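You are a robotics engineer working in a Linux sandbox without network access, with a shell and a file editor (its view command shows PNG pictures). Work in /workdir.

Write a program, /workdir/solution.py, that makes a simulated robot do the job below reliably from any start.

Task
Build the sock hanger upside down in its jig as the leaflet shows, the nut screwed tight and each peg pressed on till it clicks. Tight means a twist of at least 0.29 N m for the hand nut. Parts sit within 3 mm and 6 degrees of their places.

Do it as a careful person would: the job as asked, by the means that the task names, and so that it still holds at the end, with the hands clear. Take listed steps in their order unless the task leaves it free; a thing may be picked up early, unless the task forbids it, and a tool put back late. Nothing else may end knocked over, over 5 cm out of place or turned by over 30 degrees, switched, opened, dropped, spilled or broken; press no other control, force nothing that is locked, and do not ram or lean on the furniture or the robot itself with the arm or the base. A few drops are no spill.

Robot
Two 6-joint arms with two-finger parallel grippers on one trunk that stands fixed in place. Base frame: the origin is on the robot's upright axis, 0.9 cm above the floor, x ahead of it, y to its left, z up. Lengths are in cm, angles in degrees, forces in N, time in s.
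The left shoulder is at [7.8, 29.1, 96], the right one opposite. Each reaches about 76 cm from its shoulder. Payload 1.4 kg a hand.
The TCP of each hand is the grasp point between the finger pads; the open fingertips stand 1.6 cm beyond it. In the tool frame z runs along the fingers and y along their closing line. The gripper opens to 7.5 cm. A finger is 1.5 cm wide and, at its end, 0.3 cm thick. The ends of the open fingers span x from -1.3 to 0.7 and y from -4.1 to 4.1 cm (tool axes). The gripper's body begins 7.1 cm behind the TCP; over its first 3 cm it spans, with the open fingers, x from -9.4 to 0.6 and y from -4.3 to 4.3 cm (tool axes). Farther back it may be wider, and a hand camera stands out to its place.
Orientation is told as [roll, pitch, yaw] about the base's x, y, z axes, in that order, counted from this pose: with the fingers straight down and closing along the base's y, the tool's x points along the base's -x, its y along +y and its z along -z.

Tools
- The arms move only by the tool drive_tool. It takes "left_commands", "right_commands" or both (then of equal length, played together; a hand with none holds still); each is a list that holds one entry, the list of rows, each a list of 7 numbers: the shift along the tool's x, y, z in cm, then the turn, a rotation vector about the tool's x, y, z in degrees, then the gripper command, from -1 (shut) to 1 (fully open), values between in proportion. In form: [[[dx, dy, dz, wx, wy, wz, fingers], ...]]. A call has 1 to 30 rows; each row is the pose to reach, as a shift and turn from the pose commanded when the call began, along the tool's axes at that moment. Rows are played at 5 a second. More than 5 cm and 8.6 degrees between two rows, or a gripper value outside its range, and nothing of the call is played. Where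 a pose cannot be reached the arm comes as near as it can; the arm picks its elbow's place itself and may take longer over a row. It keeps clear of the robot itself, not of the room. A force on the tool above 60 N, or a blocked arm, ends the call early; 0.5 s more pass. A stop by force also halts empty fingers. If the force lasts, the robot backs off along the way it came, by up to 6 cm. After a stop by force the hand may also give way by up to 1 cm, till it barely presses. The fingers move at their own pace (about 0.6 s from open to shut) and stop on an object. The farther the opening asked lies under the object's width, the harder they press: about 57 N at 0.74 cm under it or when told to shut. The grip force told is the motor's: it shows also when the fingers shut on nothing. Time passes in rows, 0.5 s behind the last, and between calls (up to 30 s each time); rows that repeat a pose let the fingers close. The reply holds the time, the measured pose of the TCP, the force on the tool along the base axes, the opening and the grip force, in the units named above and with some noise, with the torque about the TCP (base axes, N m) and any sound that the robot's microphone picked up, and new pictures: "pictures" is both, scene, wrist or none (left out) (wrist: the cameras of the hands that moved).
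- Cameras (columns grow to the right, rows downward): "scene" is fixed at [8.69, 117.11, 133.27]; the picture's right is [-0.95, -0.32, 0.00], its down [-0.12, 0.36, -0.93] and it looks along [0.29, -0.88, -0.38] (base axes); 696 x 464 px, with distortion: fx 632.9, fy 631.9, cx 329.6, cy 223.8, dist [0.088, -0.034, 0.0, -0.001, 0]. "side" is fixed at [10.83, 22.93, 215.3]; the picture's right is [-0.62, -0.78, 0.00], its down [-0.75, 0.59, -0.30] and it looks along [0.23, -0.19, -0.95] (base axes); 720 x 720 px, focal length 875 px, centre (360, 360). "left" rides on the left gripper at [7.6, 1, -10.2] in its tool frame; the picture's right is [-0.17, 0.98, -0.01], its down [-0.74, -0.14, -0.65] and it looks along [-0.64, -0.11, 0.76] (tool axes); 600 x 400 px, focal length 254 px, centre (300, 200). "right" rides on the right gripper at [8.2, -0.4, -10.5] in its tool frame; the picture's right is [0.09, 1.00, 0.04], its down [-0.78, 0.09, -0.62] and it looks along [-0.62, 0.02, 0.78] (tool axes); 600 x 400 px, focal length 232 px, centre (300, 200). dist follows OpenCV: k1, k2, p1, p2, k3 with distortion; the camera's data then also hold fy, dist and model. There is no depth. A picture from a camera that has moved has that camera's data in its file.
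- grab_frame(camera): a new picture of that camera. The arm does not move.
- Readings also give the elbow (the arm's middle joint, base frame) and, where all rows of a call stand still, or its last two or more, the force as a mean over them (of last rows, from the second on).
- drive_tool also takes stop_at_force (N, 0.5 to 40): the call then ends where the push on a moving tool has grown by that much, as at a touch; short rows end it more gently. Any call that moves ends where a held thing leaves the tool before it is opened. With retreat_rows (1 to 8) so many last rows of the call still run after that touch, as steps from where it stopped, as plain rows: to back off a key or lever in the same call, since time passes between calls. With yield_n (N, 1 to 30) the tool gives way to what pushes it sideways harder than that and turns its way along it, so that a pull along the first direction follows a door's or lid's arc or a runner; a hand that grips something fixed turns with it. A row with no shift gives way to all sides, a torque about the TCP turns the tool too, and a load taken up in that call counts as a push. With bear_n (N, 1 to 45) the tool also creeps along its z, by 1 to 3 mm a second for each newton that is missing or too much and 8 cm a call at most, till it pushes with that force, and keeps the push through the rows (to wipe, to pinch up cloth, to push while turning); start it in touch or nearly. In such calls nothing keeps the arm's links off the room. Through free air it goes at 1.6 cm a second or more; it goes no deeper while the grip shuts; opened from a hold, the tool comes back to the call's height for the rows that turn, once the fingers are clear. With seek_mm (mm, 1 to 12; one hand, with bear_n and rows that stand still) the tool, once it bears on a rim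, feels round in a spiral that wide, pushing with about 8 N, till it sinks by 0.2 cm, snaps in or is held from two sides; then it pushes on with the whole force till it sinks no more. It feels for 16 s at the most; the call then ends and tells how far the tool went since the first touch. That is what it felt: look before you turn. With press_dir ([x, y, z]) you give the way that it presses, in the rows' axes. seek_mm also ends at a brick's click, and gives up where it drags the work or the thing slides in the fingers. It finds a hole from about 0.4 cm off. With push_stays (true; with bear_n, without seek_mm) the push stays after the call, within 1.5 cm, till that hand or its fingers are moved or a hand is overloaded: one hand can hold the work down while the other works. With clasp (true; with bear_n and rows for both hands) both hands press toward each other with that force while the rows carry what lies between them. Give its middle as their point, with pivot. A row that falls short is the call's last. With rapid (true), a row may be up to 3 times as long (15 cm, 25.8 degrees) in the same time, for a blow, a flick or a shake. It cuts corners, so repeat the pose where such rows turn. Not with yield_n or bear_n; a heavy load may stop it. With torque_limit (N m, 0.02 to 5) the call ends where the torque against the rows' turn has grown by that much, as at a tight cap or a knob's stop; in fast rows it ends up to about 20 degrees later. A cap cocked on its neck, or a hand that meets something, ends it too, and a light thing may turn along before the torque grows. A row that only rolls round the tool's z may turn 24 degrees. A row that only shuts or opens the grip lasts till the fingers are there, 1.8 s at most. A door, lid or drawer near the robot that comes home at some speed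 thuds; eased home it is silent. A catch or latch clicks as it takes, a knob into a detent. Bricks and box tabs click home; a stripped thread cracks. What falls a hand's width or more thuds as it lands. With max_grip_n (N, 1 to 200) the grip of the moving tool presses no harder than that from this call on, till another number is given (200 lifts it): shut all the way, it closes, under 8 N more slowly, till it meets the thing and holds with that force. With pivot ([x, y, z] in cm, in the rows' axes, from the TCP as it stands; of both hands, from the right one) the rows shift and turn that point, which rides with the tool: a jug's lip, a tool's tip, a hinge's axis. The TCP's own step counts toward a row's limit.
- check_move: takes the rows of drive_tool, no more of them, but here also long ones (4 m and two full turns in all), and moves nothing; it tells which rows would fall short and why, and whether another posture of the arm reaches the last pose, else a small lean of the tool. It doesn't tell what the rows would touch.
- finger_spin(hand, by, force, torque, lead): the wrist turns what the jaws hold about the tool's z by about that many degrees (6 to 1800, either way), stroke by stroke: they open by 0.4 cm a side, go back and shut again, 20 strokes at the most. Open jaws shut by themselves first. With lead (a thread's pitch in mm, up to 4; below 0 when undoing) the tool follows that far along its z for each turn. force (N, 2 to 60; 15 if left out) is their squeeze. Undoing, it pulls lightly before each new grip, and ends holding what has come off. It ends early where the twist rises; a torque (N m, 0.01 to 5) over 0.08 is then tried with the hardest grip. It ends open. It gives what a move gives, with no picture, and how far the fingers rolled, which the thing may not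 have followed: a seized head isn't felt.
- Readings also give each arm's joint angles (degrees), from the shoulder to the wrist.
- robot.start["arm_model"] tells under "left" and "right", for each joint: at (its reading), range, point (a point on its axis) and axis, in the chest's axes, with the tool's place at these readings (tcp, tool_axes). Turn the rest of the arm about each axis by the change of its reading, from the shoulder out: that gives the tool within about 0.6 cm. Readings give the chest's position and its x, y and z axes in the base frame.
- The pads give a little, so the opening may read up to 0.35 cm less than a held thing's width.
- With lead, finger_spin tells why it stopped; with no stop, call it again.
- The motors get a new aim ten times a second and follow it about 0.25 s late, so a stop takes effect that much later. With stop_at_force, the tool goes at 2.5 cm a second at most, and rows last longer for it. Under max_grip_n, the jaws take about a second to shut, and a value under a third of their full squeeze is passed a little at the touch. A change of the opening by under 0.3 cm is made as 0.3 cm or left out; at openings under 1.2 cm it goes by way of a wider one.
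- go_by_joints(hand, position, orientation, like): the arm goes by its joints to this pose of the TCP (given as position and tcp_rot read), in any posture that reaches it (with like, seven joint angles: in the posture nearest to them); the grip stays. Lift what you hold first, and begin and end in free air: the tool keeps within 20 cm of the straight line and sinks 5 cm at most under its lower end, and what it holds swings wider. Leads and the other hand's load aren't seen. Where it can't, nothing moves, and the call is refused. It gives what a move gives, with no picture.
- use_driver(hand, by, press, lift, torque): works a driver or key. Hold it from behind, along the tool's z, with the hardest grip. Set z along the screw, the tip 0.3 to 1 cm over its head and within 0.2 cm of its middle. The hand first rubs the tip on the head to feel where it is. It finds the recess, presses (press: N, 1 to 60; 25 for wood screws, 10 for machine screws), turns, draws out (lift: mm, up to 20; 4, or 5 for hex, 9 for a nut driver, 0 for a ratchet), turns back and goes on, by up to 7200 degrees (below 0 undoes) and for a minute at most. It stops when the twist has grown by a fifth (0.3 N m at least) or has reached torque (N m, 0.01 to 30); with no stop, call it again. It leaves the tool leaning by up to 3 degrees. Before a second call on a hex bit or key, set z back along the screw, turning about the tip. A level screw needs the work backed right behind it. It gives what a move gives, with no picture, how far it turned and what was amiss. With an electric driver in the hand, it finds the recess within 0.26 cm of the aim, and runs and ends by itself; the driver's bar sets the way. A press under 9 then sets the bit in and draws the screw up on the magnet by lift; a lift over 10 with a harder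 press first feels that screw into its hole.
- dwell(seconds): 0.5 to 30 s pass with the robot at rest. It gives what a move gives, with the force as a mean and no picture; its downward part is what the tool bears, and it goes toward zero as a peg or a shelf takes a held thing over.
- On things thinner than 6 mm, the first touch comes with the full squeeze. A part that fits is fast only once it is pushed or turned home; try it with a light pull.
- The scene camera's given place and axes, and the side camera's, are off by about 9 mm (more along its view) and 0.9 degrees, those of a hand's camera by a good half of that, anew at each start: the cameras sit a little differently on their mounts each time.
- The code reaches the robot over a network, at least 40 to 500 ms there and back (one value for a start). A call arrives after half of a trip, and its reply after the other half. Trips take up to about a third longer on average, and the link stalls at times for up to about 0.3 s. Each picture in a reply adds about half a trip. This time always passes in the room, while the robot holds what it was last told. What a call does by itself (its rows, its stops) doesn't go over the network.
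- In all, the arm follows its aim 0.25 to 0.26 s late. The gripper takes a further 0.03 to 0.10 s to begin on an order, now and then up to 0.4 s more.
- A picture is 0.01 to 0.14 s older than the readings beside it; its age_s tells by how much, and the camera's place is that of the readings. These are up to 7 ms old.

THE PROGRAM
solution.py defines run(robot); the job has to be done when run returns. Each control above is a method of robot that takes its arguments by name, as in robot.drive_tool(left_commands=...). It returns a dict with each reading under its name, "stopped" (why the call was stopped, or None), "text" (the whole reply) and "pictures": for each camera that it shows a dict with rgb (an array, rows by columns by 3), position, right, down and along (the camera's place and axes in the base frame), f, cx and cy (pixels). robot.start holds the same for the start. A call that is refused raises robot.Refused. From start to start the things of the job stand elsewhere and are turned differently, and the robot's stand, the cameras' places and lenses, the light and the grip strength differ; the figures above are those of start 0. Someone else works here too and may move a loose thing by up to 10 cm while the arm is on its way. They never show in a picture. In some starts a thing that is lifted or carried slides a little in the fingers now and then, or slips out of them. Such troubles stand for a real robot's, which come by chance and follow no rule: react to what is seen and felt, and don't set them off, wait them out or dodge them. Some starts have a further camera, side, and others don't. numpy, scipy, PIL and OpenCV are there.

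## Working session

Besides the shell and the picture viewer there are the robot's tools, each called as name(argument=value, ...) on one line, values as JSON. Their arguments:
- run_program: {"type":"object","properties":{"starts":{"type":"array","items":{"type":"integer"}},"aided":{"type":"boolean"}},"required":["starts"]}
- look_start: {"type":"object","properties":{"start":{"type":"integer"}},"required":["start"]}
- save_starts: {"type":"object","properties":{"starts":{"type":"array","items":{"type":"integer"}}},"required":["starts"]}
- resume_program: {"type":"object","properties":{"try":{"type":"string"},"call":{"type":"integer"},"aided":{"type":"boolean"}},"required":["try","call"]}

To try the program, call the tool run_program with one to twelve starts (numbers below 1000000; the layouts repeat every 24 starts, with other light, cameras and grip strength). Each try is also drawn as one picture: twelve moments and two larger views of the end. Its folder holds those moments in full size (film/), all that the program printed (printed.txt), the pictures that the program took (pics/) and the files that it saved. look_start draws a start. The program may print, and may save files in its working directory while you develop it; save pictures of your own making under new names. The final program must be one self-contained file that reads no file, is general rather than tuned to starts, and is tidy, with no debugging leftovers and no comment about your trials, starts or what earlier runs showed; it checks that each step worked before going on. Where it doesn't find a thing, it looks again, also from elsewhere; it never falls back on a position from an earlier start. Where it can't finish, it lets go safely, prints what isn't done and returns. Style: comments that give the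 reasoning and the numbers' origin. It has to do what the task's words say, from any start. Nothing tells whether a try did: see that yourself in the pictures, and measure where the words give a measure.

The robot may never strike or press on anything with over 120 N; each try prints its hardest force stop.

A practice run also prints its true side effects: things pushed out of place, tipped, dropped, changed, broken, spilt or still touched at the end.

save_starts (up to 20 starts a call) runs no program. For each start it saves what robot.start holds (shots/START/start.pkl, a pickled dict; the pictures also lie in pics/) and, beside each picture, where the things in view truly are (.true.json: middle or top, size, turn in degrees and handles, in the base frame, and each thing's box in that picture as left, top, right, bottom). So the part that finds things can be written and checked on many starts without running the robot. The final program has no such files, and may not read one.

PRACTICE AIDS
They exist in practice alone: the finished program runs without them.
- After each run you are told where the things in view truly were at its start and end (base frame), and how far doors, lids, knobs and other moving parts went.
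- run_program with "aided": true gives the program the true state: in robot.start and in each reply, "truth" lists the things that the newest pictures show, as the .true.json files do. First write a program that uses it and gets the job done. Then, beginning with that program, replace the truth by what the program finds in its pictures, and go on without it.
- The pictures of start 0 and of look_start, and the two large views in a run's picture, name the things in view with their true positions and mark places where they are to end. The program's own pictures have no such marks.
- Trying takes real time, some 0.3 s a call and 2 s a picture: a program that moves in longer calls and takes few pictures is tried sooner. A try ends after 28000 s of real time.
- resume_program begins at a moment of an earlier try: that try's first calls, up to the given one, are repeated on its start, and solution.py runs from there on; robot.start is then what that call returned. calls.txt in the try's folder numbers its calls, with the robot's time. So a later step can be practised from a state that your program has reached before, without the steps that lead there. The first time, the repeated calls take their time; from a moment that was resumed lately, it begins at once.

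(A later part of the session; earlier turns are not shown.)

```bash
cd /workdir && cat src/10_geom.py src/20_shape.py src/25_kit.py
```

```text
import contextlib
import functools
import itertools
import math

import cv2
import numpy as np
from scipy import ndimage
from scipy.spatial.transform import Rotation

cv2.setNumThreads(1)

# ---------------------------------------------------------------------------
# Geometry. Lengths are in cm and angles in degrees; poses are 4 x 4 matrices.
# ---------------------------------------------------------------------------

X, Y, Z = np.eye(3)
RAD = math.pi / 180
DOWN = np.diag([-1.0, 1.0, -1.0])  # the tool's axes with the fingers straight down


def turn(vector):
    """The rotation matrix of a rotation vector."""
    return cv2.Rodrigues(np.asarray(vector, float) * RAD)[0]


def turn_of(matrix):
    """The rotation vector of a rotation matrix."""
    return Rotation.from_matrix(matrix).as_rotvec(degrees=True)


def pose(position=(0, 0, 0), axes=np.eye(3)):
    out = np.eye(4)
    out[:3, :3], out[:3, 3] = axes, position
    return out


def inverse(frame):
    return pose(-frame[:3, :3].T @ frame[:3, 3], frame[:3, :3].T)


def apply(frame, points):
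    return np.asarray(points, float) @ frame[:3, :3].T + frame[:3, 3]


def nudged(frame, shift, spin=(0, 0, 0)):
    """A pose shifted, and turned about its own origin, along the outer axes."""
    return pose(frame[:3, 3] + shift, turn(spin) @ frame[:3, :3])


def norm(vector):
    return np.linalg.norm(vector, axis=-1)


def unit(vector):
    return vector / (norm(vector)[..., None] + 1e-12)


def skew(v):
    return np.array([[0, -v[2], v[1]], [v[2], 0, -v[0]], [-v[1], v[0], 0]])


def heading(vector):
    return math.atan2(vector[1], vector[0]) / RAD


def angle_between(a, b):
    return math.acos(np.clip(unit(a) @ unit(b), -1, 1)) / RAD


def swing(a, b):
    """The smallest rotation vector that lays direction a on direction b."""
    return unit(np.cross(a, b)) * angle_between(a, b)


def ramp(value, zero, one):
    return np.clip((value - zero) / (one - zero), 0, 1)


# ---------------------------------------------------------------------------
# The arms' kinematics. The link lengths are those of robot.start["arm_model"].
# Joints are counted alike for both arms: all zero with the upper arm upright
# and the forearm and the fingers pointing ahead.
# ---------------------------------------------------------------------------

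MOUNT = {"left": np.array([6.0, 30.0, 96.0]), "right": np.array([6.0, -30.0, 96.0])}
SHOULDER, UPPER_ARM, FOREARM, WRIST = 2.0, 26.4, np.array([24.5, 0.0, 6.0]), 7.4
MAX_SPAN = 51.2  # from the shoulder to the wrist's first joint
WRIST_TO_TCP = np.array([4.4, 0.0, 16.63])
TOOL_AT_ZERO = np.array([[0, 0, 1.0], [0, 1, 0], [-1, 0, 0]])
JOINT_MIN = np.array([-140.0, -88, -64, -88, -88, -118])  # the elbow's is 12 degrees short of straight
JOINT_MAX = np.array([140.0, 118, 85, 88, 88, 118])


def chain(side, joints):
    """The TCP's pose, and a point on and the direction of each joint's axis."""
    yaw = turn(Z * joints[0])
    shoulder = MOUNT[side] + yaw[:, 0] * SHOULDER
    link = yaw @ turn(Y * joints[1])
    elbow = shoulder + link[:, 2] * UPPER_ARM
    link = link @ turn(Y * joints[2])
    cuff = elbow + link @ FOREARM
    pitch = link @ turn(Y * joints[3])
    wrist = cuff + pitch[:, 0] * WRIST
    link = pitch @ turn(Z * joints[4])
    tool = link @ turn(X * joints[5]) @ TOOL_AT_ZERO
    points = np.array([MOUNT[side], shoulder, elbow, cuff, wrist, wrist])
    axes = np.array([Z, yaw[:, 1], yaw[:, 1], yaw[:, 1], pitch[:, 2], link[:, 0]])
    return pose(wrist + tool @ WRIST_TO_TCP, tool), points, axes


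def jacobian(side, joints, point):
    """Shift of a point that rides with the tool, and the tool's turn, per degree of each joint."""
    _, points, axes = chain(side, joints)
    return np.vstack([np.cross(axes, point - points).T * RAD, axes.T])


def solve_joints(side, tools):
    """Closed-form inverse kinematics, elbow up, for one pose or many. Out of reach, it falls short."""
    axes = tools[..., :3, :3]
    x, y, z = np.moveaxis(tools[..., :3, 3] - axes @ WRIST_TO_TCP - MOUNT[side], -1, 0)
    yaw = np.arctan2(y, x)
    first, second, third = np.moveaxis(axes @ TOOL_AT_ZERO.T, (-2, -1), (0, 1))
    ahead, aside = np.cos(yaw) * first + np.sin(yaw) * second, np.cos(yaw) * second - np.sin(yaw) * first
    pitch = np.arctan2(-third[0], ahead[0])
    out, up = np.hypot(x, y) - SHOULDER - WRIST * np.cos(pitch), z + WRIST * np.sin(pitch)
    upper, fore, span = UPPER_ARM, norm(FOREARM), np.minimum(np.hypot(out, up), MAX_SPAN)
    shoulder = np.arctan2(out, up) - np.arccos(np.clip((upper**2 + span**2 - fore**2) / (2 * upper * span), -1, 1))
    elbow = np.arcsin(np.clip((upper**2 + fore**2 - span**2) / (2 * upper * fore), -1, 1)) + math.asin(FOREARM[2] / fore)
    return np.stack([yaw, shoulder, elbow, pitch - shoulder - elbow,
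                     np.arcsin(np.clip(aside[0], -1, 1)), np.arctan2(-aside[2], aside[1])], -1) / RAD


def joint_room(joints):
    """How far the nearest joint is from its end; a nearly straight elbow, which steers badly, counts less."""
    return np.minimum((joints - JOINT_MIN - (0, 0, 8, 0, 0, 0)) * (1, 1, 0.5, 1, 1, 1), JOINT_MAX - joints).min(-1)


def tool_axes(yaw, tilt):
    """Fingers closing level, leaning out by tilt (camera side down) toward the heading yaw."""
    return turn(Z * yaw) @ turn(-Y * tilt) @ DOWN


# ---------------------------------------------------------------------------
# Shapes: every thing is a union of convex solids. The same solids give the
# edges to fit in pictures, what hides what, and the room the hands must keep.
# ---------------------------------------------------------------------------

def circle(radius, z, x=0.0, y=0.0, sides=24):
    angles = np.arange(sides) * 2 * math.pi / sides
    return np.stack([x + radius * np.cos(angles), y + radius * np.sin(angles), np.full(sides, z)], 1)


def lathe(profile, x=0.0, y=0.0, sides=24):
    """A solid of revolution, as a stack of rings, from (radius, height) pairs."""
    return np.array([circle(radius, z, x, y, sides) for radius, z in profile])


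def frustum(*levels):
    """A stack of rectangles, each given as (x0, x1, y0, y1, z)."""
    return np.array([[(x0, y0, z), (x1, y0, z), (x1, y1, z), (x0, y1, z)] for x0, x1, y0, y1, z in levels], float)


def box(x0, x1, y0, y1, z0, z1):
    return frustum((x0, x1, y0, y1, z0), (x0, x1, y0, y1, z1))


def slab(outline, half_width):
    """An outline in the x-z plane, drawn out along y."""
    return np.array([[(x, y, z) for x, z in outline] for y in (-half_width, half_width)], float)


def four_times(solid, first=0):
    return [solid @ turn(Z * (first + 90 * k)).T for k in range(4)]


class Shape:
    """Convex solids, with points sampled along their edges and along the rims of holes."""

    def __init__(self, solids, step, rims=()):
        self.corners = [solid.reshape(-1, 3) for solid in solids]
        self.centres = np.array([corners.mean(0) for corners in self.corners])
        self.radii = np.array([norm(c - m).max() for c, m in zip(self.corners, self.centres)])
        every = np.vstack(self.corners)
        self.middle = (every.min(0) + every.max(0)) / 2
        self.radius = norm(every - self.middle).max()
        self.planes = []
        edges = []  # start, end and the normals of the two faces
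        for rings, centre in zip(solids, self.centres):
            onward = np.roll(rings, -1, 1)
            sides = unit(np.cross(onward[1:] - rings[:-1], rings[1:] - onward[:-1]))
            sides *= np.sign(((rings[:-1] - centre) * sides).sum(-1))[..., None]
            caps = unit(np.cross(rings[[0, -1]], onward[[0, -1]]).sum(1))
            caps *= np.sign(((rings[[0, -1], 0] - centre) * caps).sum(-1))[:, None]
            normals = np.vstack([sides.reshape(-1, 3), caps])
            self.planes.append((normals, (rings.reshape(-1, 3) @ normals.T).max(0)))
            tiers = np.concatenate([caps[0] + 0 * sides[:1], sides, caps[1] + 0 * sides[:1]])
            edges.append(np.stack([rings, onward, tiers[:-1], tiers[1:]], 2).reshape(-1, 4, 3))
            edges.append(np.stack([rings[:-1], rings[1:], sides, np.roll(sides, 1, 1)], 2).reshape(-1, 4, 3))
        for rim in rims:
            edges.append(np.stack([rim, np.roll(rim, -1, 0), Z + 0 * rim, Z + 0 * rim], 1))
        edges = np.vstack(edges)
        lengths = norm(edges[:, 1] - edges[:, 0])
        counts = np.ceil(lengths / step + 0.01).astype(int)
        along = np.concatenate([(np.arange(n) + 0.5) / n for n in counts])[:, None]
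        start, end, self.face_a, self.face_b = np.repeat(edges, counts, 0).transpose(1, 0, 2)
        self.points = start + along * (end - start)
        self.tangents = unit(end - start)
        self.lengths = np.repeat(lengths / counts, counts)
        bend = (self.face_a * self.face_b).sum(1)
        self.is_rim = bend > 0.99999
        self.is_sharp = bend < 0.6  # flatter folds show only as an outline
        for normals, limits in self.planes:  # and seams between solids don't show at all
            for probes in (self.points + k * (self.face_a - self.face_b) for k in (0.02, -0.02)):
                self.is_sharp &= (probes @ normals.T - limits).max(1) > 0

    def hides(self, eye, points):
        """Which points lie behind the shape as seen from eye (all in the shape's frame)."""
        hidden = np.zeros(len(points), bool)
        reach = norm(points - eye)
        rays = (points - eye) / reach[:, None]
        offsets = self.centres - eye
        near = (offsets**2).sum(1) - (rays @ offsets.T)**2 < self.radii**2
        for k in np.flatnonzero(near.any(0)):
            normals, limits = self.planes[k]
            chosen = np.flatnonzero(near[:, k] & ~hidden)
            rate = rays[chosen] @ normals.T + 1e-12
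            at = (limits - normals @ eye - 0.004) / rate
            enter = np.where(rate < 0, at, 0).max(1, initial=0)
            leave = np.where(rate > 0, at, np.inf).min(1, initial=np.inf)
            hidden[chosen] = (enter < leave) & (enter < reach[chosen])
        return hidden

    def distances(self, points, within):
        """How far points are from the shape, never overrated; within at the most."""
        out = np.full(len(points), float(within))
        near = norm(points[:, None] - self.centres) - self.radii < within
        for k in np.flatnonzero(near.any(0)):
            normals, limits = self.planes[k]
            out[near[:, k]] = np.minimum(out[near[:, k]], (points[near[:, k]] @ normals.T - limits).max(1))
        return out

    def cloud(self, step):
        """The corners and edges, thinned to about one point a step."""
        points = np.vstack(self.corners + [self.points])
        return points[np.unique(np.round(points / step), axis=0, return_index=True)[1]]


# ---------------------------------------------------------------------------
# The kit. Its dimensions were measured in close pictures from many sides, at
# the size at which a hanger arm is 14.4 cm long; the estimator finds the size
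# of the kit at hand. Each part has its origin in the middle of its foot and z
# upward, as it will sit in the hanger.
# ---------------------------------------------------------------------------

PLATE = 0.8  # thickness of the jig's base and of the pin board
DECK = 7.6  # height of the jig's posts and of the hub's plate, on which the arms lie
PIN_RADIUS, PIN_HEIGHT, SCREW_HEIGHT = 2.86, 1.05, 3.1  # on the hub
ARM_HALF_WIDTH, ARM_HEIGHT, ARM_HOLE, ARM_STUDS = 0.75, 1.07, -6.065, {"yellow": -0.765, "blue": 5.98}
DISC_RADIUS, DISC_HEIGHT = 2.76, 0.8
NUT_RADIUS, NUT_HEIGHT = 1.31, 1.54
PEG_RADIUS, PEG_LENGTH = 0.805, 5.33
STUD_RADIUS, STUD_HEIGHT = 0.27, 0.91
LEAFLET_LEAN = 29
TABLE_GUESS = 74.0  # a usual table; it only starts the search, and the cameras find the true height


def stud(foot, x=0.0, y=0.0, height=STUD_HEIGHT, radius=STUD_RADIUS):
    return lathe([(radius, foot), (radius, foot + height)], x, y, 12)


PEG_JAW = ([(0.46, 1.27), (0.74, 1.27), (0.57, 3.08), (0.21, 3.08)],
           [(0, 3.08), (0.57, 3.08), (0.635, 4.2), (0.32, PEG_LENGTH), (0, 4.98)])
SHAPES = {
    "jig": Shape([solid @ turn(Z * 45).T for solid in (box(-12.97, 12.97, -12.97, 12.97, 0, PLATE),
                                                       box(-3.81, 3.81, -3.81, 3.81, PLATE, 7.05))]
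                 + four_times(box(9.7, 15.39, -1.1, 1.1, PLATE, DECK)), 0.6),
    "hub": Shape([lathe([(4.63, -0.39), (4.63, 0)], sides=64), lathe([(0.86, 0), (0.86, ARM_HEIGHT)]),
                  stud(ARM_HEIGHT, height=SCREW_HEIGHT - ARM_HEIGHT, radius=0.36)]
                 + four_times(stud(0, PIN_RADIUS, height=PIN_HEIGHT))
                 + four_times(box(1.95, 4.42, 0.845, 1.1, 0, 0.62)) + four_times(box(1.95, 4.42, -1.1, -0.845, 0, 0.62)),
                 0.27),
    "board": Shape([box(-8.15, 8.15, -8.15, 8.15, 0, PLATE)]
                   + [stud(PLATE, x, y, 0.7, 0.245) for x in (-5.48, 0, 5.48) for y in (-5.48, 0, 5.48)], 0.47),
    "leaflet": Shape([box(0, 0.3, -21, 21, 0, 30) @ turn(Y * LEAFLET_LEAN).T], 1.0),
    "arm": Shape([box(-7.2, 7.2, -ARM_HALF_WIDTH, ARM_HALF_WIDTH, 0, ARM_HEIGHT)]
                 + [stud(ARM_HEIGHT, x) for x in ARM_STUDS.values()], 0.27, [circle(0.34, ARM_HEIGHT, ARM_HOLE, sides=12)]),
    "disc": Shape([lathe([(DISC_RADIUS, 0), (DISC_RADIUS, DISC_HEIGHT)], sides=48)], 0.27,
                  [circle(0.41, DISC_HEIGHT, sides=12)]),
    "nut": Shape([lathe([(NUT_RADIUS, 0), (NUT_RADIUS, 1.3), (1.17, NUT_HEIGHT)]), stud(NUT_HEIGHT)], 0.19),
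    "peg": Shape([lathe([(PEG_RADIUS, 0), (PEG_RADIUS, 1.27)])]
                 + [slab([(side * x, z) for x, z in outline], 0.578) for side in (1, -1) for outline in PEG_JAW], 0.17),
}
CLOUDS = {kind: SHAPES[kind].cloud(0.5) for kind in ("arm", "disc", "nut", "peg")}

# The robot's own shapes, measured the same way. A finger's origin lies on its pad, level with the TCP.
FINGER_TIP, FINGER_WAIST = (-0.7, 0.54, 0, 0.283, 1.58), (-2.93, 0.535, 0.066, 0.75, -1.06)
FINGER_ROOT, FINGER_END = (-5.9, 0.595, 0.329, 2.337, -4.975), (-5.9, 0.595, 0.37, 2.52, -6.2)
PALM = Shape([box(-9.4, 0.7, -7, 7, -9, -5.7)], 5)  # as far as it hides things from its camera
SHELF = Shape([box(-9, 15, -42.5, 42.5, 79, 87.5), lathe([(5, 87), (5, 150)])], 5)  # the arms stand on it


@functools.lru_cache(64)
def fingers_at(gap):
    solids = frustum(FINGER_TIP, FINGER_WAIST), frustum(FINGER_WAIST, FINGER_ROOT, FINGER_END)
    return Shape([(solid + Y * gap / 2) * (1, side, 1) for side in (1, -1) for solid in solids], 0.27)
```

```bash
cd /workdir && cat src/30_vision.py src/35_estimator.py
```

```text
# ---------------------------------------------------------------------------
# Pictures and colours
# ---------------------------------------------------------------------------

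# Hue (degrees), its spread between lightings, and saturation of each material after white balance.
COLOURS = {"teal": (174, 24, 0.58), "blue": (219, 17, 0.6), "yellow": (52, 10, 0.72),
           "red": (2, 15, 0.72), "orange": (25, 12, 0.68), "wood": (31, 16, 0.46)}


def hsv(rgb):
    """Hue in degrees, saturation (damped in the dark, where it is mostly grain) and value."""
    hue, saturation, value = cv2.split(cv2.cvtColor(rgb, cv2.COLOR_RGB2HSV))
    return hue, saturation * value / (value + 6), value


def angle_gap(a, b):
    return (a - b + 180) % 360 - 180


def likeness(rgb, material, tint=None):
    """How much each pixel looks like a material, 0 to 1; tint is its hue and saturation, once seen."""
    hue, saturation, value = hsv(rgb)
    if material == "dark":
        return ramp(value, 150, 40) * ramp(saturation, 0.6, 0.3)
    if material == "print":  # many thin dark lines on a pale ground
        ground = cv2.morphologyEx(value, cv2.MORPH_CLOSE, np.ones((5, 5), np.uint8))
        return ramp(cv2.blur(np.float32((value < 0.85 * ground) & (ground > 80)), (25, 25)), 0.01, 0.07)
    if material == "white":
        return ramp(value, 70, 220) * ramp(saturation, 0.35, 0.12)
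    mean, spread, full = COLOURS[material]
    if tint is not None:
        mean, spread, full = tint[0], 0.7 * spread, tint[1]
    return ramp(np.abs(angle_gap(hue, mean)), 1.9 * spread, 0.8 * spread) * ramp(saturation, 0.35 * full, 0.85 * full)


class Picture:
    """A hand camera's picture, white-balanced. Its camera looks along its z; x is right and y down."""

    def __init__(self, data, gains, model):
        rgb = np.ascontiguousarray(data["rgb"])
        self.focal = np.array([data["f"], data.get("fy", data["f"])], float)
        self.centre = np.array([data["cx"], data["cy"]]) - 0.5  # pixel middles lie at whole numbers here
        if np.any(data.get("dist", 0)):
            matrix = np.array([[self.focal[0], 0, self.centre[0]], [0, self.focal[1], self.centre[1]], [0, 0, 1]])
            rgb = cv2.undistort(rgb, matrix, np.asarray(data["dist"], float))
        self.rgb = rgb.astype(np.float32) * np.float32(gains)
        self.size = np.array(rgb.shape[1::-1])
        self.pose, self.joints, self.hidden = model.camera, model.joints, None

    def project(self, points):
        """Pixels and depths of points in the room."""
        local = apply(inverse(self.pose), points)
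        return local[..., :2] / np.maximum(local[..., 2:], 0.5) * self.focal + self.centre, local[..., 2]

    def contains(self, points, border=3):
        pixels, depth = self.project(points)
        return (depth > 2) & (pixels > border).all(-1) & (pixels < self.size - 1 - border).all(-1)

    def on_level(self, pixels, height):
        """Where the rays through pixels meet a level plane."""
        flat = (np.asarray(pixels, float) - self.centre) / self.focal
        rays = np.concatenate([flat, np.ones_like(flat[..., :1])], -1) @ self.pose[:3, :3].T
        return self.pose[:3, 3] + rays * (height - self.pose[2, 3]) / np.minimum(rays[..., 2:], -0.02)

    def sample(self, pixels):
        """Colours at a two-dimensional array of pixels."""
        return cv2.remap(self.rgb, pixels.astype(np.float32), None, cv2.INTER_LINEAR, borderMode=cv2.BORDER_REPLICATE)

    def mask(self, things, scale, grow=0):
        """The pixels that things cover."""
        out = np.zeros(self.rgb.shape[:2], np.uint8)
        for thing in things:
            frame, size = thing.pose, scale if thing.scales else 1.0
            for corners in thing.shape.corners:
                pixels, depth = self.project(apply(frame, corners * size))
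                if depth.max() > 2:
                    hull = cv2.convexHull(np.round(np.clip(pixels, -9000, 9000) * 8).astype(np.int32))
                    cv2.fillConvexPoly(out, hull, 1, shift=3)
        return (cv2.dilate(out, np.ones((2 * grow + 1,) * 2, np.uint8)) if grow else out) > 0


def white_balance(rgb):
    """Channel gains that make the commonest pale colour, the table's grey, neutral."""
    pixels = cv2.blur(rgb, (5, 5))[::4, ::4].reshape(-1, 3).astype(float)
    pixels = pixels[(pixels.min(1) > 30) & (pixels.max(1) < 245)]
    cast = np.log(pixels) - np.log(pixels).mean(1, keepdims=True)
    centre = np.zeros(3)
    for radius in (0.3, 0.2, 0.12, 0.08, 0.06, 0.06):
        near = norm(cast - centre) < radius
        if near.any():
            centre = np.median(cast[near], 0)
    return np.exp(-centre)


# ---------------------------------------------------------------------------
# Things, and fitting their edges in a picture
# ---------------------------------------------------------------------------

class Thing:
    """A shape with a pose: in the room, or in the tool's frame while a hand holds it."""

    def __init__(self, kind, shape, material, frame, holder=None, scales=True):
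        self.kind, self.shape, self.material = kind, shape, material
        self.frame, self.holder, self.scales = frame, holder, scales
        self.slot = None  # its rows in the estimator
        self.tints = {}  # its colour as each camera sees it
        self.mounted = False
        self.trust = self.bias = 0.0  # the evidence that it is there, and that it lies this way round

    @property
    def pose(self):
        return self.frame if self.holder is None else self.holder.pose @ self.frame

    @property
    def position(self):
        return self.pose[:3, 3]


class Fit:
    """A thing's model pulled onto the edges in a picture.

    The unknowns are seven: shift, turn and change of size, with the covariance prior. The result is
    their best value (change), the picture's own evidence on them (information, pull), and the share
    of the expected outline that was really found (support). Merit also counts the inner edges, and how closely.
    """

    STEP = 0.5  # pixels between the samples across an edge

    def __init__(self, picture, thing, scale, prior, others, tint, guess):
        self.picture, self.thing, self.tint = picture, thing, tint
        self.start, self.size = thing.pose, scale if thing.scales else 1.0
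        self.others = [(other.shape, inverse(other.pose), scale if other.scales else 1.0) for other in others]
        self.stiffness = np.linalg.inv(prior + 1e-9 * np.eye(7))
        self.change = np.append(guess, np.zeros(7 - len(guess)))
        self.support = self.merit = self.outline = self.surprise = self.shown = 0.0
        if not self.choose_edges(False):
            return
        slopes = self.edge_geometry()[2]
        doubt = np.sqrt(np.median(((slopes @ prior) * slopes).sum(1)))
        if doubt > 1.2:
            self.slide(min(3 * doubt + 1, 30))
        for reach in (6, 4, 3, 2, 1.5) if doubt > 1.2 else (3.5, 2, 1.5):
            if not self.choose_edges(reach <= 2):
                self.support = self.merit = 0.0
                return
            self.settle(reach)
        self.surprise = math.sqrt(self.change @ self.stiffness @ self.change)

    @property
    def pose(self):
        return nudged(self.start, self.change[:3], self.change[3:6])

    def choose_edges(self, with_folds):
        """Pick the edge samples that the camera sees; tells whether there are enough of them."""
        shape, frame, size, picture = self.thing.shape, self.pose, self.size + self.change[6], self.picture
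        camera = picture.pose[:3, 3]
        eye = apply(inverse(frame), camera) / size
        sight = unit(eye - shape.points)
        facing_a, facing_b = (shape.face_a * sight).sum(1), (shape.face_b * sight).sum(1)
        outer = (facing_a > 0) != (facing_b > 0)
        inner = (np.minimum(facing_a, facing_b) > 0.2) & (shape.is_sharp | shape.is_rim) & with_folds
        chosen = np.flatnonzero(outer | inner)
        whole = shape.lengths[outer].sum()
        chosen = chosen[picture.contains(apply(frame, shape.points[chosen] * size))]
        points, outer = shape.points[chosen], outer[chosen]
        across = np.cross(shape.tangents[chosen], sight[chosen])
        pixel = norm(eye - points) / picture.focal[0]
        spans = shape.lengths[chosen] * norm(across) / pixel
        across = unit(across)
        across *= np.where(((shape.face_a + shape.face_b)[chosen] * across).sum(1) < 0, -1, 1)[:, None]
        beside = across * 1.5 * pixel[:, None]
        seen = ~shape.hides(eye, points + 0.2 * beside * outer[:, None])
        # An outline with more of the same thing behind it is only a fold, without a change of colour.
        border = outer & ~shape.hides(eye, eye + 3 * (points + beside - eye))
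        whole -= shape.lengths[chosen][outer & ~(seen & border)].sum()
        seen &= border | with_folds
        probes = apply(frame, np.vstack([points + beside, points - beside]) * size)
        probes += 0.25 * unit(camera - probes)  # what the thing rests on doesn't hide it
        for other, into, other_size in self.others:
            covered = other.hides(apply(into, camera) / other_size, apply(into, probes) / other_size)
            seen &= ~covered.reshape(2, -1).any(0)
        self.points, self.across, self.border = points[seen], across[seen], border[seen]
        self.tangents, self.spans = shape.tangents[chosen][seen], np.minimum(spans[seen], 12)
        self.outline = self.spans[self.border].sum()
        self.shown = shape.lengths[chosen][seen & border].sum() / max(whole, 1e-6)
        return self.border.sum() >= 8 and self.outline > 15

    def edge_geometry(self):
        """The samples' pixels, outward normals, and motion along those per unit of each unknown."""
        picture, frame = self.picture, self.pose
        levers = self.points @ frame[:3, :3].T * (self.size + self.change[6])
        world = frame[:3, 3] + levers
        pixels, depth = picture.project(world)
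        along = picture.project(world + 0.01 * self.tangents @ frame[:3, :3].T)[0] - pixels
        outward = picture.project(world + 0.01 * self.across @ frame[:3, :3].T)[0] - pixels
        normals = unit(along[:, ::-1] * (1, -1))
        normals *= np.where((normals * outward).sum(1) < 0, -1, 1)[:, None]
        local = np.column_stack([normals * picture.focal, -(normals * (pixels - picture.centre)).sum(1)])
        by_shift = local / depth[:, None] @ picture.pose[:3, :3].T
        by_size = (by_shift * levers).sum(1) / self.size
        return pixels, normals, np.column_stack([by_shift, np.cross(levers, by_shift) * RAD, by_size])

    def edge_scores(self, pixels, normals, reach):
        """Along each normal: offsets, the contrast there, and how much it looks like this thing's edge."""
        pad = 4
        count = int(reach / self.STEP) + pad
        offsets = np.arange(-count, count + 1) * self.STEP
        lines = pixels[:, None] + offsets[:, None] * normals[:, None]
        aside = normals[:, None, ::-1] * (0.8, -0.8)
        colours = sum(self.picture.sample(lines + k * aside) for k in (-1, 0, 1)) / 3
        contrast = norm(colours[:, pad + 1:1 - pad] - colours[:, pad - 1:-1 - pad])
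        like = likeness(colours, self.thing.material, self.tint)
        inside, outside = like[:, :-2 * pad], like[:, 2 * pad:]
        fitting = np.where(self.border[:, None], ramp(inside - outside, 0.05, 0.5), np.maximum(inside, outside))
        return offsets[pad:-pad], contrast, fitting * contrast / (contrast + 12)

    def slide(self, reach):
        """Try every shift in the picture's plane: the way out of a poor first guess."""
        pixels, normals, slopes = self.edge_geometry()
        offsets, _, scores = self.edge_scores(pixels, normals, reach + 1)
        scores = ndimage.gaussian_filter1d(ndimage.maximum_filter1d(scores, 3, 1), 1.5, 1)
        grid = np.arange(-int(reach), int(reach) + 1)
        shifts = np.array(list(itertools.product(grid, grid)))
        shifts = shifts[norm(shifts) <= reach]
        columns = np.round((shifts @ normals.T - offsets[0]) / self.STEP).astype(int)
        totals = scores[np.arange(len(normals)), columns] @ self.spans * (1 - 0.2 * (norm(shifts) / reach)**2)
        wanted = normals @ shifts[totals.argmax()]
        self.change += np.linalg.solve(slopes.T @ slopes / len(slopes) + self.stiffness, slopes.T @ wanted / len(slopes))

    def settle(self, reach):
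        """Find the best edge within reach of each sample and move the model there, ignoring strays."""
        pixels, normals, slopes = self.edge_geometry()
        offsets, contrast, scores = self.edge_scores(pixels, normals, reach + 1.5)
        rows = np.arange(len(pixels))[:, None]
        peaks = contrast >= ndimage.maximum_filter1d(contrast, 3, 1)
        scores = scores * peaks * (np.abs(offsets) <= reach) * (1 - 0.4 * (offsets / reach)**2)
        best = np.clip(scores.argmax(1), 3, len(offsets) - 4)[:, None]
        window = best + np.arange(-3, 4)
        mass = np.maximum(contrast[rows, window] - 0.6 * contrast[rows, best], 1e-6)
        misses = (mass * offsets[window]).sum(1) / mass.sum(1)
        found = ramp(scores[rows, best][:, 0], 0.08, 0.35)
        # Neighbouring samples err alike, so an edge counts once in 5 pixels, at 0.45 pixels of scatter.
        weights = found * self.spans / 5 / 0.45**2 * np.where(self.border, 1.0, 0.5)
        weights *= min(1, 600 / self.spans.sum())
        # Three further unknowns take up what no pose explains: blur that fattens the outline, and a shift.
        design = np.column_stack([slopes, self.border, normals])
        wanted = misses + slopes @ self.change
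        loose = np.diag([0.0] * 7 + [1 / 0.25**2, 1 / 0.12**2, 1 / 0.12**2])
        held = loose + np.pad(self.stiffness, (0, 3))
        left = misses
        for width in (reach, 0.6 * reach, 0.4 * reach):
            trust = weights / (1 + (left / width)**2)**2
            normal, right = design.T @ (design * trust[:, None]), design.T @ (trust * wanted)
            solution = np.linalg.solve(normal + held, right)
            left = wanted - design @ solution
        self.change = solution[:7]
        share = normal[:7, 7:] @ np.linalg.inv((normal + loose)[7:, 7:])
        self.information, self.pull = normal[:7, :7] - share @ normal[7:, :7], right[:7] - share @ right[7:]
        hits = (found > 0.4) & (np.abs(left) < 1.0)
        # A long part fits along its sides anywhere, so the direction with the least outline has its own say.
        spans = self.spans * self.border
        weakest = spans * (normals @ np.linalg.eigh(normals.T @ (normals * spans[:, None]))[1][:, 0])**2
        self.support = min(spans @ hits / self.outline, (weakest @ hits + 1) / (weakest.sum() + 2) + 0.35)
        self.merit = (found * np.exp(-(left / 0.8)**2)) @ self.spans / self.spans.sum()
        self.inside = (pixels - 2.5 * normals)[self.border & hits]
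        self.dbg = (pixels, normals, misses, left, found, trust, hits)  #DBG
        self.dbg2 = (wanted, design)  #DBG


# ---------------------------------------------------------------------------
# The estimator: one Kalman filter over the errors of both arms and their
# cameras, the kit's size, and the pose of every thing. Each picture improves
# all of them, so the arms calibrate themselves while they work.
# ---------------------------------------------------------------------------

class ArmModel:
    """Where an arm's tool and camera truly are, given its motors' readings."""

    MOUNT, CAMERA, JOINTS, STRAY = slice(0, 6), slice(6, 12), slice(12, 34), slice(28, 34)
    # Standard deviations, after the robot's description and a calibration of its arms.
    DEVIATIONS = np.array([0.4, 0.4, 0.4, 0.6, 0.6, 0.3,  # the mount's shift and tilt
                           0.5, 0.5, 0.5, 0.45, 0.45, 0.45,  # the camera's shift and turn on its bracket
                           0.7, 0.7, 0.7, 2.8, 2.8, 2.8,  # the joints' zeros
                           0.3, 0.3, 0.4, 0.3,  # the sag of shoulder, elbow and two wrist joints
                           0.07, 0.04, 0.04, 0.07, 0.07, 0.07,  # the gears' play, apart from its usual size
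                           0.11, 0.07, 0.07, 0.14, 0.15, 0.13])  # what strays anew with each move
    USUAL_PLAY = np.array([0.15, 0.03, 0.03, 0.06, 0.12, 0.08])

    def __init__(self, side, camera_on_tool, slot):
        self.side, self.bracket, self.slot = side, camera_on_tool, slot
        self.errors = np.concatenate([np.zeros(22), self.USUAL_PLAY, np.zeros(6)])
        self.joints = np.zeros(6)
        self.lag = np.zeros(6)  # at which end of its play each gear stands, -1 to 1
        self.refresh()

    @staticmethod
    def terms(joints, lag, stray=np.ones(6)):
        """How the joints' errors add to their angles. Links sag by how far they stand out from the upright."""
        _, shoulder, elbow, pitch, swivel, _ = joints * RAD
        hand = shoulder + elbow + pitch
        sag = np.diag([0, math.sin(shoulder), math.cos(shoulder + elbow), math.tanh(2.5 * math.cos(hand)),
                       math.tanh(3 * math.sin(hand) * math.sin(swivel)), 0])
        return np.hstack([np.eye(6), sag[:, 1:5], -np.diag(lag), np.diag(stray)])

    def refresh(self):
        shift, spin = self.errors[self.MOUNT].reshape(2, 3)
        self.mount = nudged(pose(MOUNT[self.side]), shift, spin) @ pose(-MOUNT[self.side])
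        self.links = self.joints + self.terms(self.joints, self.lag) @ self.errors[self.JOINTS]
        self.pose = self.mount @ chain(self.side, self.links)[0]
        self.camera_on_tool = nudged(self.bracket, *self.errors[self.CAMERA].reshape(2, 3))
        self.camera = self.pose @ self.camera_on_tool

    def links_for(self, tools):
        """The true joint angles that put the tool at a pose."""
        return solve_joints(self.side, inverse(self.mount) @ tools)

    def joints_for(self, links):
        """The motor angles that take the joints from where they are to these true angles."""
        step = links - self.links
        lag = np.where(np.abs(step) > 0.05, np.sign(step), self.lag)
        return links - self.terms(links, lag, np.exp(-np.abs(step) / 3)) @ self.errors[self.JOINTS]


def doubt(shift, spin, axes=np.eye(3)):
    """The covariance of a pose, from standard deviations along and about some axes."""
    root = np.kron(np.eye(2), axes) * np.concatenate([shift * np.ones(3), spin * np.ones(3)])
    return root @ root.T


def carried(point, pivot):
    """Shift and turn at point that follow from a shift and a turn at pivot."""
    out = np.eye(6)
    out[:3, 3:] = -skew(point - pivot) * RAD
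    return out


class Estimator:
    def __init__(self):
        self.scale = 1.0
        self.covariance = np.array([[0.04**2]])  # sizes differ "by some percent"
        self.arms, self.things, self.spare_slots = [], [], []

    def grow(self, deviations):
        first = len(self.covariance)
        self.covariance = np.pad(self.covariance, (0, len(deviations)))
        slot = np.arange(first, first + len(deviations))
        self.covariance[slot, slot] = np.square(deviations)
        return slot

    def add_arm(self, side, camera_on_tool):
        self.arms.append(ArmModel(side, camera_on_tool, self.grow(ArmModel.DEVIATIONS)))
        return self.arms[-1]

    def arm_moved(self, arm, joints):
        """New readings: the stray errors are forgotten by how far the joints went or turned back."""
        step = joints - arm.joints
        lag = np.clip(arm.lag + step / 0.17, -1, 1)
        kept = np.exp(-np.abs(step) / 3 - np.abs(lag - arm.lag) / 4 - np.abs(step).max() / 20)
        slot = arm.slot[arm.STRAY]
        self.covariance[slot, :] *= kept[:, None]
        self.covariance[:, slot] *= kept
        self.covariance[slot, slot] += (1 - kept**2) * arm.DEVIATIONS[arm.STRAY]**2
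        arm.errors[arm.STRAY] *= kept
        # No model is exact, so a little of all else is forgotten too.
        self.covariance[arm.slot, arm.slot] += (1 - kept.min()) * (0.01 * arm.DEVIATIONS)**2
        self.covariance[0, 0] += (1 - kept.min()) * 0.0003**2
        arm.joints, arm.lag = joints, lag
        arm.refresh()

    def put(self, thing, covariance, on=None):
        """Enter a thing anew, with this doubt of its pose on top of the doubt of what it rests on."""
        if thing not in self.things:
            thing.slot = self.spare_slots.pop() if self.spare_slots else self.grow(np.zeros(6))
            self.things.append(thing)
        self.covariance[thing.slot, :] = self.covariance[:, thing.slot] = 0
        if on is not None:
            link = np.zeros((6, len(self.covariance)))
            link[:, on.slot] = carried(thing.position, on.position)
            link[:3, 0] = (thing.position - on.position) / self.scale * (1 if thing.mounted else Z)
            shared = link @ self.covariance
            self.covariance[thing.slot, :], self.covariance[:, thing.slot] = shared, shared.T
            self.covariance[np.ix_(thing.slot, thing.slot)] = shared @ link.T
        self.loosen(thing, covariance)

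    def loosen(self, thing, covariance):
        self.covariance[np.ix_(thing.slot, thing.slot)] += covariance

    def forget(self, thing):
        self.things.remove(thing)
        self.spare_slots.append(thing.slot)
        thing.slot = None

    def link(self, arm, thing):
        """How the errors of the state show as a thing's shift, turn and size before an arm's camera."""
        out = np.zeros((7, len(self.covariance)))
        at, tool = thing.position, np.kron(np.eye(2), arm.pose[:3, :3])
        out[6, 0] = thing.scales
        out[:6, arm.slot[arm.CAMERA]] = -carried(at, arm.camera[:3, 3]) @ tool
        if thing.slot is not None:
            out[:6, thing.slot] = np.eye(6) if thing.holder is None else np.kron(np.eye(2), thing.holder.pose[:3, :3])
        for model, sign in ((arm, -1), (thing.holder, 1)):
            if model is not None:
                by_joint = jacobian(model.side, model.joints, at) @ model.terms(model.joints, model.lag)
                out[:6, model.slot[model.MOUNT]] += sign * carried(at, MOUNT[model.side])
                out[:6, model.slot[model.JOINTS]] += sign * by_joint
        return out

    def fit(self, arm, picture, thing, others, slack=np.zeros((6, 6)), guess=()):
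        """Fit a thing without believing the result yet; slack widens the search, guess shifts its start."""
        picture.pose = arm.camera
        link = self.link(arm, thing)
        prior = link @ self.covariance @ link.T + np.pad(slack, (0, 1))
        eye, sizes = picture.pose[:3, 3], {True: self.scale, False: 1.0}
        middle = apply(thing.pose, thing.shape.middle * sizes[thing.scales]) - eye
        near = []
        for other in others:
            offset = apply(other.pose, other.shape.middle * sizes[other.scales]) - eye
            foot = middle * np.clip(offset @ middle / (middle @ middle), 0, 1)
            if other is not thing and norm(offset - foot) < 1.1 * (other.shape.radius + thing.shape.radius) + 1:
                near.append(other)
        return Fit(picture, thing, self.scale, prior, near, thing.tints.get(arm.side), guess)

    def believe(self, arm, fit, scatter):
        """The Kalman update with a fit's evidence, in information form; scatter weakens the evidence."""
        thing, link = fit.thing, self.link(arm, fit.thing)
        shared = self.covariance @ link.T
        gain = shared @ np.linalg.inv(scatter * np.eye(7) + fit.information @ link @ shared)
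        change = gain @ fit.pull
        self.covariance -= gain @ fit.information @ shared.T
        self.covariance = (self.covariance + self.covariance.T) / 2
        self.scale += change[0]
        for model in self.arms:
            model.errors += change[model.slot]
            model.refresh()
        for other in self.things:
            other.frame = nudged(other.frame, change[other.slot[:3]], change[other.slot[3:]])
        fit.picture.pose = arm.camera
        if thing.material in COLOURS and len(fit.inside) > 10:
            hue, saturation, _ = hsv(fit.picture.sample(fit.inside[None]))
            usual = COLOURS[thing.material][0]
            seen = np.array([usual + np.median(angle_gap(hue, usual)), np.median(saturation)])
            thing.tints[arm.side] = 0.7 * thing.tints.get(arm.side, seen) + 0.3 * seen
```

```bash
cd /workdir && cat src/40_hand.py src/50_cell.py
```

```text
# ---------------------------------------------------------------------------
# A hand: its motion, its readings and the room that it takes up
# ---------------------------------------------------------------------------

class Setback(Exception):
    """A step did not work; the job looks again and tries anew."""


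def tool_reading(reply, side):
    axes = Rotation.from_euler("xyz", reply[side + "_tcp_rot"], degrees=True).as_matrix()
    return pose(reply[side + "_position"], axes @ DOWN)


def finger_points():
    """Points on the +y finger, each with the room it wants: little at the tip, which the camera guides."""
    out = []
    for z in (1.58, 1.15, 0.6, 0.0, -0.6, -1.3, -2.2, -3.1, -4.0, -5.3, -6.3):
        far = np.interp(z, (-5.3, -4.0, -1.06, 1.58), (-9.4, -5.6, -2.93, -0.7))
        inner, outer = (np.interp(z, (-5.0, -1.06, 1.58), ys) for ys in ((0.33, 0.07, 0.0), (2.4, 0.75, 0.28)))
        room = np.interp(z, (-5.3, 0.0, 1.58), (0.7, 0.3, 0.22))
        out += [(x, y, z, room) for x in np.linspace(far, 0.55, 3 if z > 1 else 5 if z > -1 else 8) for y in (inner, outer)]
    return np.array(out)


def body_points(camera):
    """The same for the gripper's body, its motor, and the camera on its rod; round parts count as balls."""
    palm = [(x, y, z, 0.8) for x in np.linspace(-9.4, 0.6, 8) for y in np.linspace(-4.3, 4.3, 7) for z in (-7.1, -9.3)]
    motor = [(x, y, z, 1.0) for z in range(-20, -9, 2) for x, y, _ in circle(3.0, 0, -4.4, sides=10)]
    middle = camera[:3, 3] - camera[:3, 2]
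    cube = [(*(middle + camera[:3, :3] @ corner), 1.2) for corner in itertools.product((-1.2, 0, 1.2), repeat=3)]
    rod = [(x, middle[1], middle[2], 1.8) for x in np.linspace(0, middle[0], 6)]
    return np.array(palm + motor + cube + rod)


class Hand:
    OPEN = 7.5
    # Measured on the robot: a joint trails its command by about this much before friction lets it
    # move, downward and upward, and this is its stiffness in N cm per degree.
    LEAD = np.array([[-0.4, -1.6, -1.3, -1.4, -1.0, -0.95], [0.35, 1.3, 1.15, 1.2, 1.05, 0.9]])
    STIFFNESS = np.array([80, 80, 80, 10, 10, 10]) * 100 * RAD
    PULSE_GAIN = np.array([0.25, 0.5, 0.5, 0.38, 0.28, 0.38])  # the share of a one-row pulse, beyond the lead, that it follows
    FINGER_POINTS = finger_points()

    def __init__(self, robot, side, estimator):
        self.robot, self.side, self.estimator = robot, side, estimator
        view = robot.start["pictures"][side]
        u, _, v = np.linalg.svd(np.transpose([view["right"], view["down"], view["along"]]))
        self.model = estimator.add_arm(side, inverse(tool_reading(robot.start, side)) @ pose(view["position"], u @ v))
        self.gains = white_balance(view["rgb"])
        self.fingers = Thing("fingers", fingers_at(self.OPEN), "dark", pose(), self.model, False)
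        self.palm = Thing("palm", PALM, "dark", pose(), self.model, False)
        self.body = body_points(self.model.bracket)
        self.park = np.array([60 if side == "left" else -60, -12, 14, 80, 0, 0.0])  # folded, out to its side
        self.lead, self.held, self.opening, self.strayed = self.LEAD.copy(), None, self.OPEN, False
        self.threshold = 1.2 * (self.LEAD[1] - self.LEAD[0]) / 2
        self.read(robot.start)
        self.aim = self.model.joints.copy()

    @property
    def parked(self):
        return np.abs(self.model.links - self.park).max() < 8

    def read(self, reply):
        self.reply, self.gap = reply, reply[self.side + "_finger_gap"]
        self.estimator.arm_moved(self.model, solve_joints(self.side, tool_reading(reply, self.side)))
        self.fingers.shape = fingers_at(self.gap)
        log_call(self, reply)  #DBG

    def points(self, links, gap):
        """The tool's pose at these joint angles, points on the hand and forearm, and the room each wants."""
        tool, pivots, axes = chain(self.side, links)
        finger = self.FINGER_POINTS + (0, gap / 2, 0, 0)
        local = np.vstack([finger, finger * (1, -1, 1, 1), self.body])
        balls = np.vstack([pivots[4], pivots[4] + 5 * axes[4], np.linspace(pivots[2], pivots[3], 5)])
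        skin = (balls[:, None] + 4 * np.vstack([np.eye(3), -np.eye(3)])).reshape(-1, 3)
        points = apply(self.model.mount, np.vstack([apply(tool, local[:, :3]), skin]))
        return self.model.mount @ tool, points, np.append(local[:, 3], np.full(len(skin), 1.5))

    def play(self, aims, opening=None, picture=False, pace=1.0, **options):
        """Command a series of motor angles, in rows short enough for the robot."""
        self.opening = self.opening if opening is None else min(opening, self.OPEN)
        steps = []
        for last, aim in zip([self.aim, *aims], aims):
            for count in itertools.count(1):
                between = np.linspace(last, aim, count + 1)
                tools = [chain(self.side, joints)[0] for joints in between]
                moves = [inverse(a) @ b for a, b in zip(tools, tools[1:])]
                if all(norm(m[:3, 3]) < 4.7 * pace and np.trace(m) > 2 + 2 * math.cos(7.8 * pace * RAD) for m in moves):
                    break
            steps += zip(between[1:], tools[1:])
        while steps:
            start, rows = inverse(chain(self.side, self.aim)[0]), []
            while steps and len(rows) < 30 and (not rows or norm(rows[-1][3:6]) < 100):
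                self.aim, tool = steps.pop(0)
                move = start @ tool
                rows.append([float(value) for value in (*move[:3, 3], *turn_of(move[:3, :3]), 2 * self.opening / self.OPEN - 1)])
            if picture and not steps:
                options["pictures"] = "wrist"
            self.read(self.robot.drive_tool(**{self.side + "_commands": [rows]}, **options))
            if self.reply["stopped"] or "out of reach" in self.reply["text"]:
                self.aim, self.strayed = self.model.joints.copy(), True
                raise Setback(f"the {self.side} arm stopped: {self.reply['stopped'] or 'out of reach'}")

    def resync(self):
        """After a stop the commanded pose is unknown; an absolute move to where the hand is makes it known."""
        if self.strayed:
            self.aim, self.strayed = self.model.joints.copy(), False
            self.read(self.robot.go_by_joints(hand=self.side, position=self.reply[self.side + "_position"],
                                              orientation=self.reply[self.side + "_tcp_rot"]))

    def follow(self, path, share=1.0, **options):
        """Take the joints along a path of true angles, leading each by what its friction holds back."""
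        before = last = self.model.joints
        lead, aims = self.aim - before, []
        for links in path:
            joints = self.model.joints_for(links)
            step = joints - last
            # A joint that is to rest gets half its lead, so that the motors' noise doesn't shift it.
            lead = np.where(np.abs(step) > 0.05, share * np.where(step > 0, self.lead[1], self.lead[0]), lead / 2)
            if not aims:
                aims.append(last + 0.8 * lead)
            aims.append(joints + lead)
            last = joints
        aims = list(np.clip(aims, JOINT_MIN, JOINT_MAX))
        final = np.abs(aims[-1] - aims[-2]).max()
        if final > 3:  # slow down at the end, or the arm would coast past
            aims.insert(-1, aims[-1] + (aims[-2] - aims[-1]) / final)
        self.play(aims, **options)
        went = self.model.joints - before
        log_lead(self, went, step)  #DBG
        for joint in np.flatnonzero((went * np.sign(step) > 0.25) & (np.abs(step) > 0.25)):
            way = int(step[joint] > 0)
            usual = self.LEAD[way, joint]
            seen = np.clip((self.aim - self.model.joints)[joint], usual - 0.7, usual + 0.7)
            self.lead[way, joint] += 0.3 * (seen - self.lead[way, joint])

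    def move(self, tool, **options):
        """Move the tool straight to a pose."""
        start = self.model.pose
        shift, spin = tool[:3, 3] - start[:3, 3], turn_of(tool[:3, :3] @ start[:3, :3].T)
        count = int(max(norm(shift) / 2.5, norm(spin) / 7)) + 1
        self.follow([self.model.links_for(nudged(start, shift * k / count, spin * k / count))
                     for k in range(1, count + 1)], **options)

    def settle(self, tool, point=Z, within=0.07, tries=3):
        """Correct by the readings till a point of the tool is where the pose puts it; height counts half."""
        for _ in range(tries):
            if norm((apply(tool, point) - apply(self.model.pose, point)) * (1, 1, 0.5)) < within:
                break
            self.move(tool, share=0.9)

    def hop(self, point, step, air, lift):
        """Lift a point of the held part, shift it by a level step, and let it down till it bears or has dropped.

        The shoulder alone lifts and lowers, so friction holds the other joints just where they are. The wrist
        makes the step by a short pulse, which it follows only in part: that is finer than a steady command.
        """
        rates = jacobian(self.side, self.model.links, point)[:3]
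        wanted = np.zeros(6)
        wanted[[1, 3, 4]] = np.linalg.solve(rates[:, [1, 3, 4]], np.append(step, -air))
        before = self.model.joints
        middle = before + self.lead.mean(0)
        pulse = np.sign(wanted) * ramp(np.abs(wanted), 0.02, 0.06) * self.threshold + wanted / self.PULSE_GAIN
        pulse[1] = 0
        up, down = np.eye(6)[1] * (self.lead[0, 1] - 0.6 + min(wanted[1], 0)), np.eye(6)[1] * (self.lead[1, 1] + wanted[1] - 0.7 / rates[2, 1])
        # The wrist leans against the landing, but by less than would move it in the air.
        brace = np.clip(self.push_offset(point, -Z * 2), 0.6 * self.lead[0], 0.6 * self.lead[1]) * (0, 0, 0, 1, 1, 1)
        self.play([middle + up, middle + up + pulse, middle + 0.5 * down, middle + down + brace] if lift else
                  [middle + pulse, middle + 0.5 * down, middle + down + brace], picture=True)
        dbg('     hop want', wanted, 'got', self.model.joints - before)  #DBG

    def push_offset(self, point, force):
        """How far beyond their angles the joints must be commanded to press with a force at a point."""
        return jacobian(self.side, self.model.links, point)[:3].T @ force / RAD / self.STIFFNESS

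    def relax(self):
        """Command the joints to where they are, so that they push no more."""
        self.resync()
        self.play([self.model.joints + self.lead.mean(0)])

    def grip(self, opening, picture=False):
        self.play([self.aim] * 2, opening, picture)

    def picture(self):
        data = self.reply["pictures"].get(self.side) or self.robot.grab_frame(camera=self.side)["pictures"][self.side]
        picture = Picture(data, self.gains, self.model)
        picture.hidden = picture.mask([self.fingers, self.palm], 1.0, 3)
        return picture


# ---------------------------------------------------------------------------
# The workplace: what stands where, keeping that up to date, and moving in it
# ---------------------------------------------------------------------------

PARTS = ("arm", "disc", "nut", "peg")


def crowding(room):
    """The cost of passing a thing with this share of the wanted room."""
    return math.inf if room < 0.4 else max(0.0, 1 / room**2 - 0.25)


class Workplace:
    def __init__(self, robot):
        self.estimator = Estimator()
        self.things = self.estimator.things
        self.hands = [Hand(robot, side, self.estimator) for side in ("left", "right")]
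        self.shelf = Thing("shelf", SHELF, "dark", pose(), scales=False)
        self.jig = self.hub = None

    @property
    def scale(self):
        return self.estimator.scale

    @property
    def table(self):
        return self.jig.position[2]

    def other(self, hand):
        return self.hands[hand is self.hands[0]]

    def screens(self):
        """All that can hide a thing from a camera."""
        return self.things + [self.shelf] + [piece for hand in self.hands for piece in (hand.fingers, hand.palm)]

    def fit(self, hand, picture, thing, slack=np.zeros((6, 6)), guess=()):
        fit = self.estimator.fit(hand.model, picture, thing, self.screens(), slack, guess)
        log_fit(hand, picture, fit)  #DBG
        return fit

    def track(self, hand, picture, thing, scatter=3, support=0.6):
        """Fit a known thing and believe the fit if it is sound; tells whether it was."""
        fit = self.fit(hand, picture, thing)
        sound = fit.support > support and fit.outline > 50 and fit.shown > 0.2 and fit.surprise < 6
        if sound:
            self.estimator.believe(hand.model, fit, scatter)
        return sound

    def look(self, hand, things):
        picture = hand.picture()
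        return [self.track(hand, picture, thing) for thing in things]

    def calibrate(self, hand):
        """Find a camera's place on its bracket from the fingers, seen wide open and nearly shut."""
        picture = hand.picture()
        fits = [self.fit(hand, picture, hand.fingers, guess=picture.pose[:3, 2] * depth) for depth in np.arange(-1.5, 1.6, 0.5)]
        best = max(fits, key=lambda fit: fit.support)
        if best.support > 0.6:  # weak evidence first: it only brings the guess near enough for the filter to be linear
            self.estimator.believe(hand.model, best, 30)
        self.track(hand, picture, hand.fingers)
        hand.grip(2.0, picture=True)
        self.look(hand, [hand.fingers])

    def cost_at(self, hand, links, gap, obstacles, load=None, margin=0.0):
        """How tight a posture is among the obstacles; load is a part and its pose in the tool."""
        tool, points, room = hand.points(links, gap)
        if load is not None:
            cloud = apply(tool @ load[1], CLOUDS[load[0].kind] * self.scale)
            points, room = np.vstack([points, cloud]), np.append(room, np.full(len(cloud), 0.4))
        cost = crowding(((points[:, 2] - self.table - margin) / room).min())
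        for thing in obstacles:
            size = self.scale if thing.scales else 1.0
            extra = margin + {"leaflet": 1.5, "shelf": 1.5, "palm": 10.0}.get(thing.kind, 0.0)  # these are known less well
            local = apply(inverse(thing.pose), points) / size
            near = norm(local - thing.shape.middle) < thing.shape.radius + 2 * room + extra
            if near.any() and cost < math.inf:
                gaps = thing.shape.distances(local[near], 4 + extra) * size - extra
                loose = thing.kind in PARTS and not thing.mounted
                # A loose part may be brushed, though not trodden on.
                cost += min(crowding((gaps / room[near]).min()), 7 - 40 * min(gaps.min(), 0) if loose else math.inf)
        return cost

    def obstacles(self, hand, but=None):
        return [thing for thing in self.things if thing.holder is None and thing is not but] + [
            self.shelf, self.other(hand).palm]

    def route(self, hand, goal, gap):
        """A path of joint angles from where the hand is to the goal: as low as is clear of everything."""
        obstacles, start = self.obstacles(hand), hand.model.links
        load = hand.held and (hand.held, hand.held.frame)
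        inside = JOINT_MIN + 3, JOINT_MAX - 3

        def cost(links):
            return self.cost_at(hand, links, gap, obstacles, load)

        def raised(links, height, back):
            tool = chain(hand.side, links)[0]
            inward = unit((MOUNT[hand.side] - tool[:3, 3]) * (1, 1, 0))
            shift = Z * max(0, self.table + height - tool[2, 3]) + back * inward
            return np.clip(solve_joints(hand.side, nudged(tool, shift)), *inside)

        ends = max(min(cost(start), 20), cost(goal))
        best = None
        for back, height in itertools.product((0, 5, -5), (0, 10, 14, 18, 22, 27)):
            path = [start, raised(start, height, back), raised(goal, height, back), goal]
            worst = 0.0
            for leg, allowed in ((1, 0.0), (0, ends), (2, ends)):
                a, b = path[leg:leg + 2]
                count = int((np.abs(b - a) / (2, 2, 3, 4, 5, 8)).max()) + 1
                for links in np.linspace(a, b, count + 1):
                    worst = max(worst, cost(links) - allowed)
                    if best and worst >= best[0] or worst == math.inf:
                        break
            if worst < (best[0] if best else math.inf):
                best = worst, path[1:]
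                if worst < 0.01:
                    break
        if best is None:
            raise Setback(f"no clear way for the {hand.side} arm")
        return [links for links, last in zip(best[1], [start] + best[1]) if np.abs(links - last).max() > 0.01]

    def travel(self, hand, goal, opening=None, picture=False):
        """Take a hand to these joint angles, after the other one has made room."""
        other = self.other(hand)
        if goal is not hand.park and not other.parked:
            self.travel(other, other.park)
        hand.resync()
        path = self.route(hand, goal, hand.gap if opening is None else max(opening, hand.gap))
        hand.follow(path or [goal], opening=opening, picture=picture)
```

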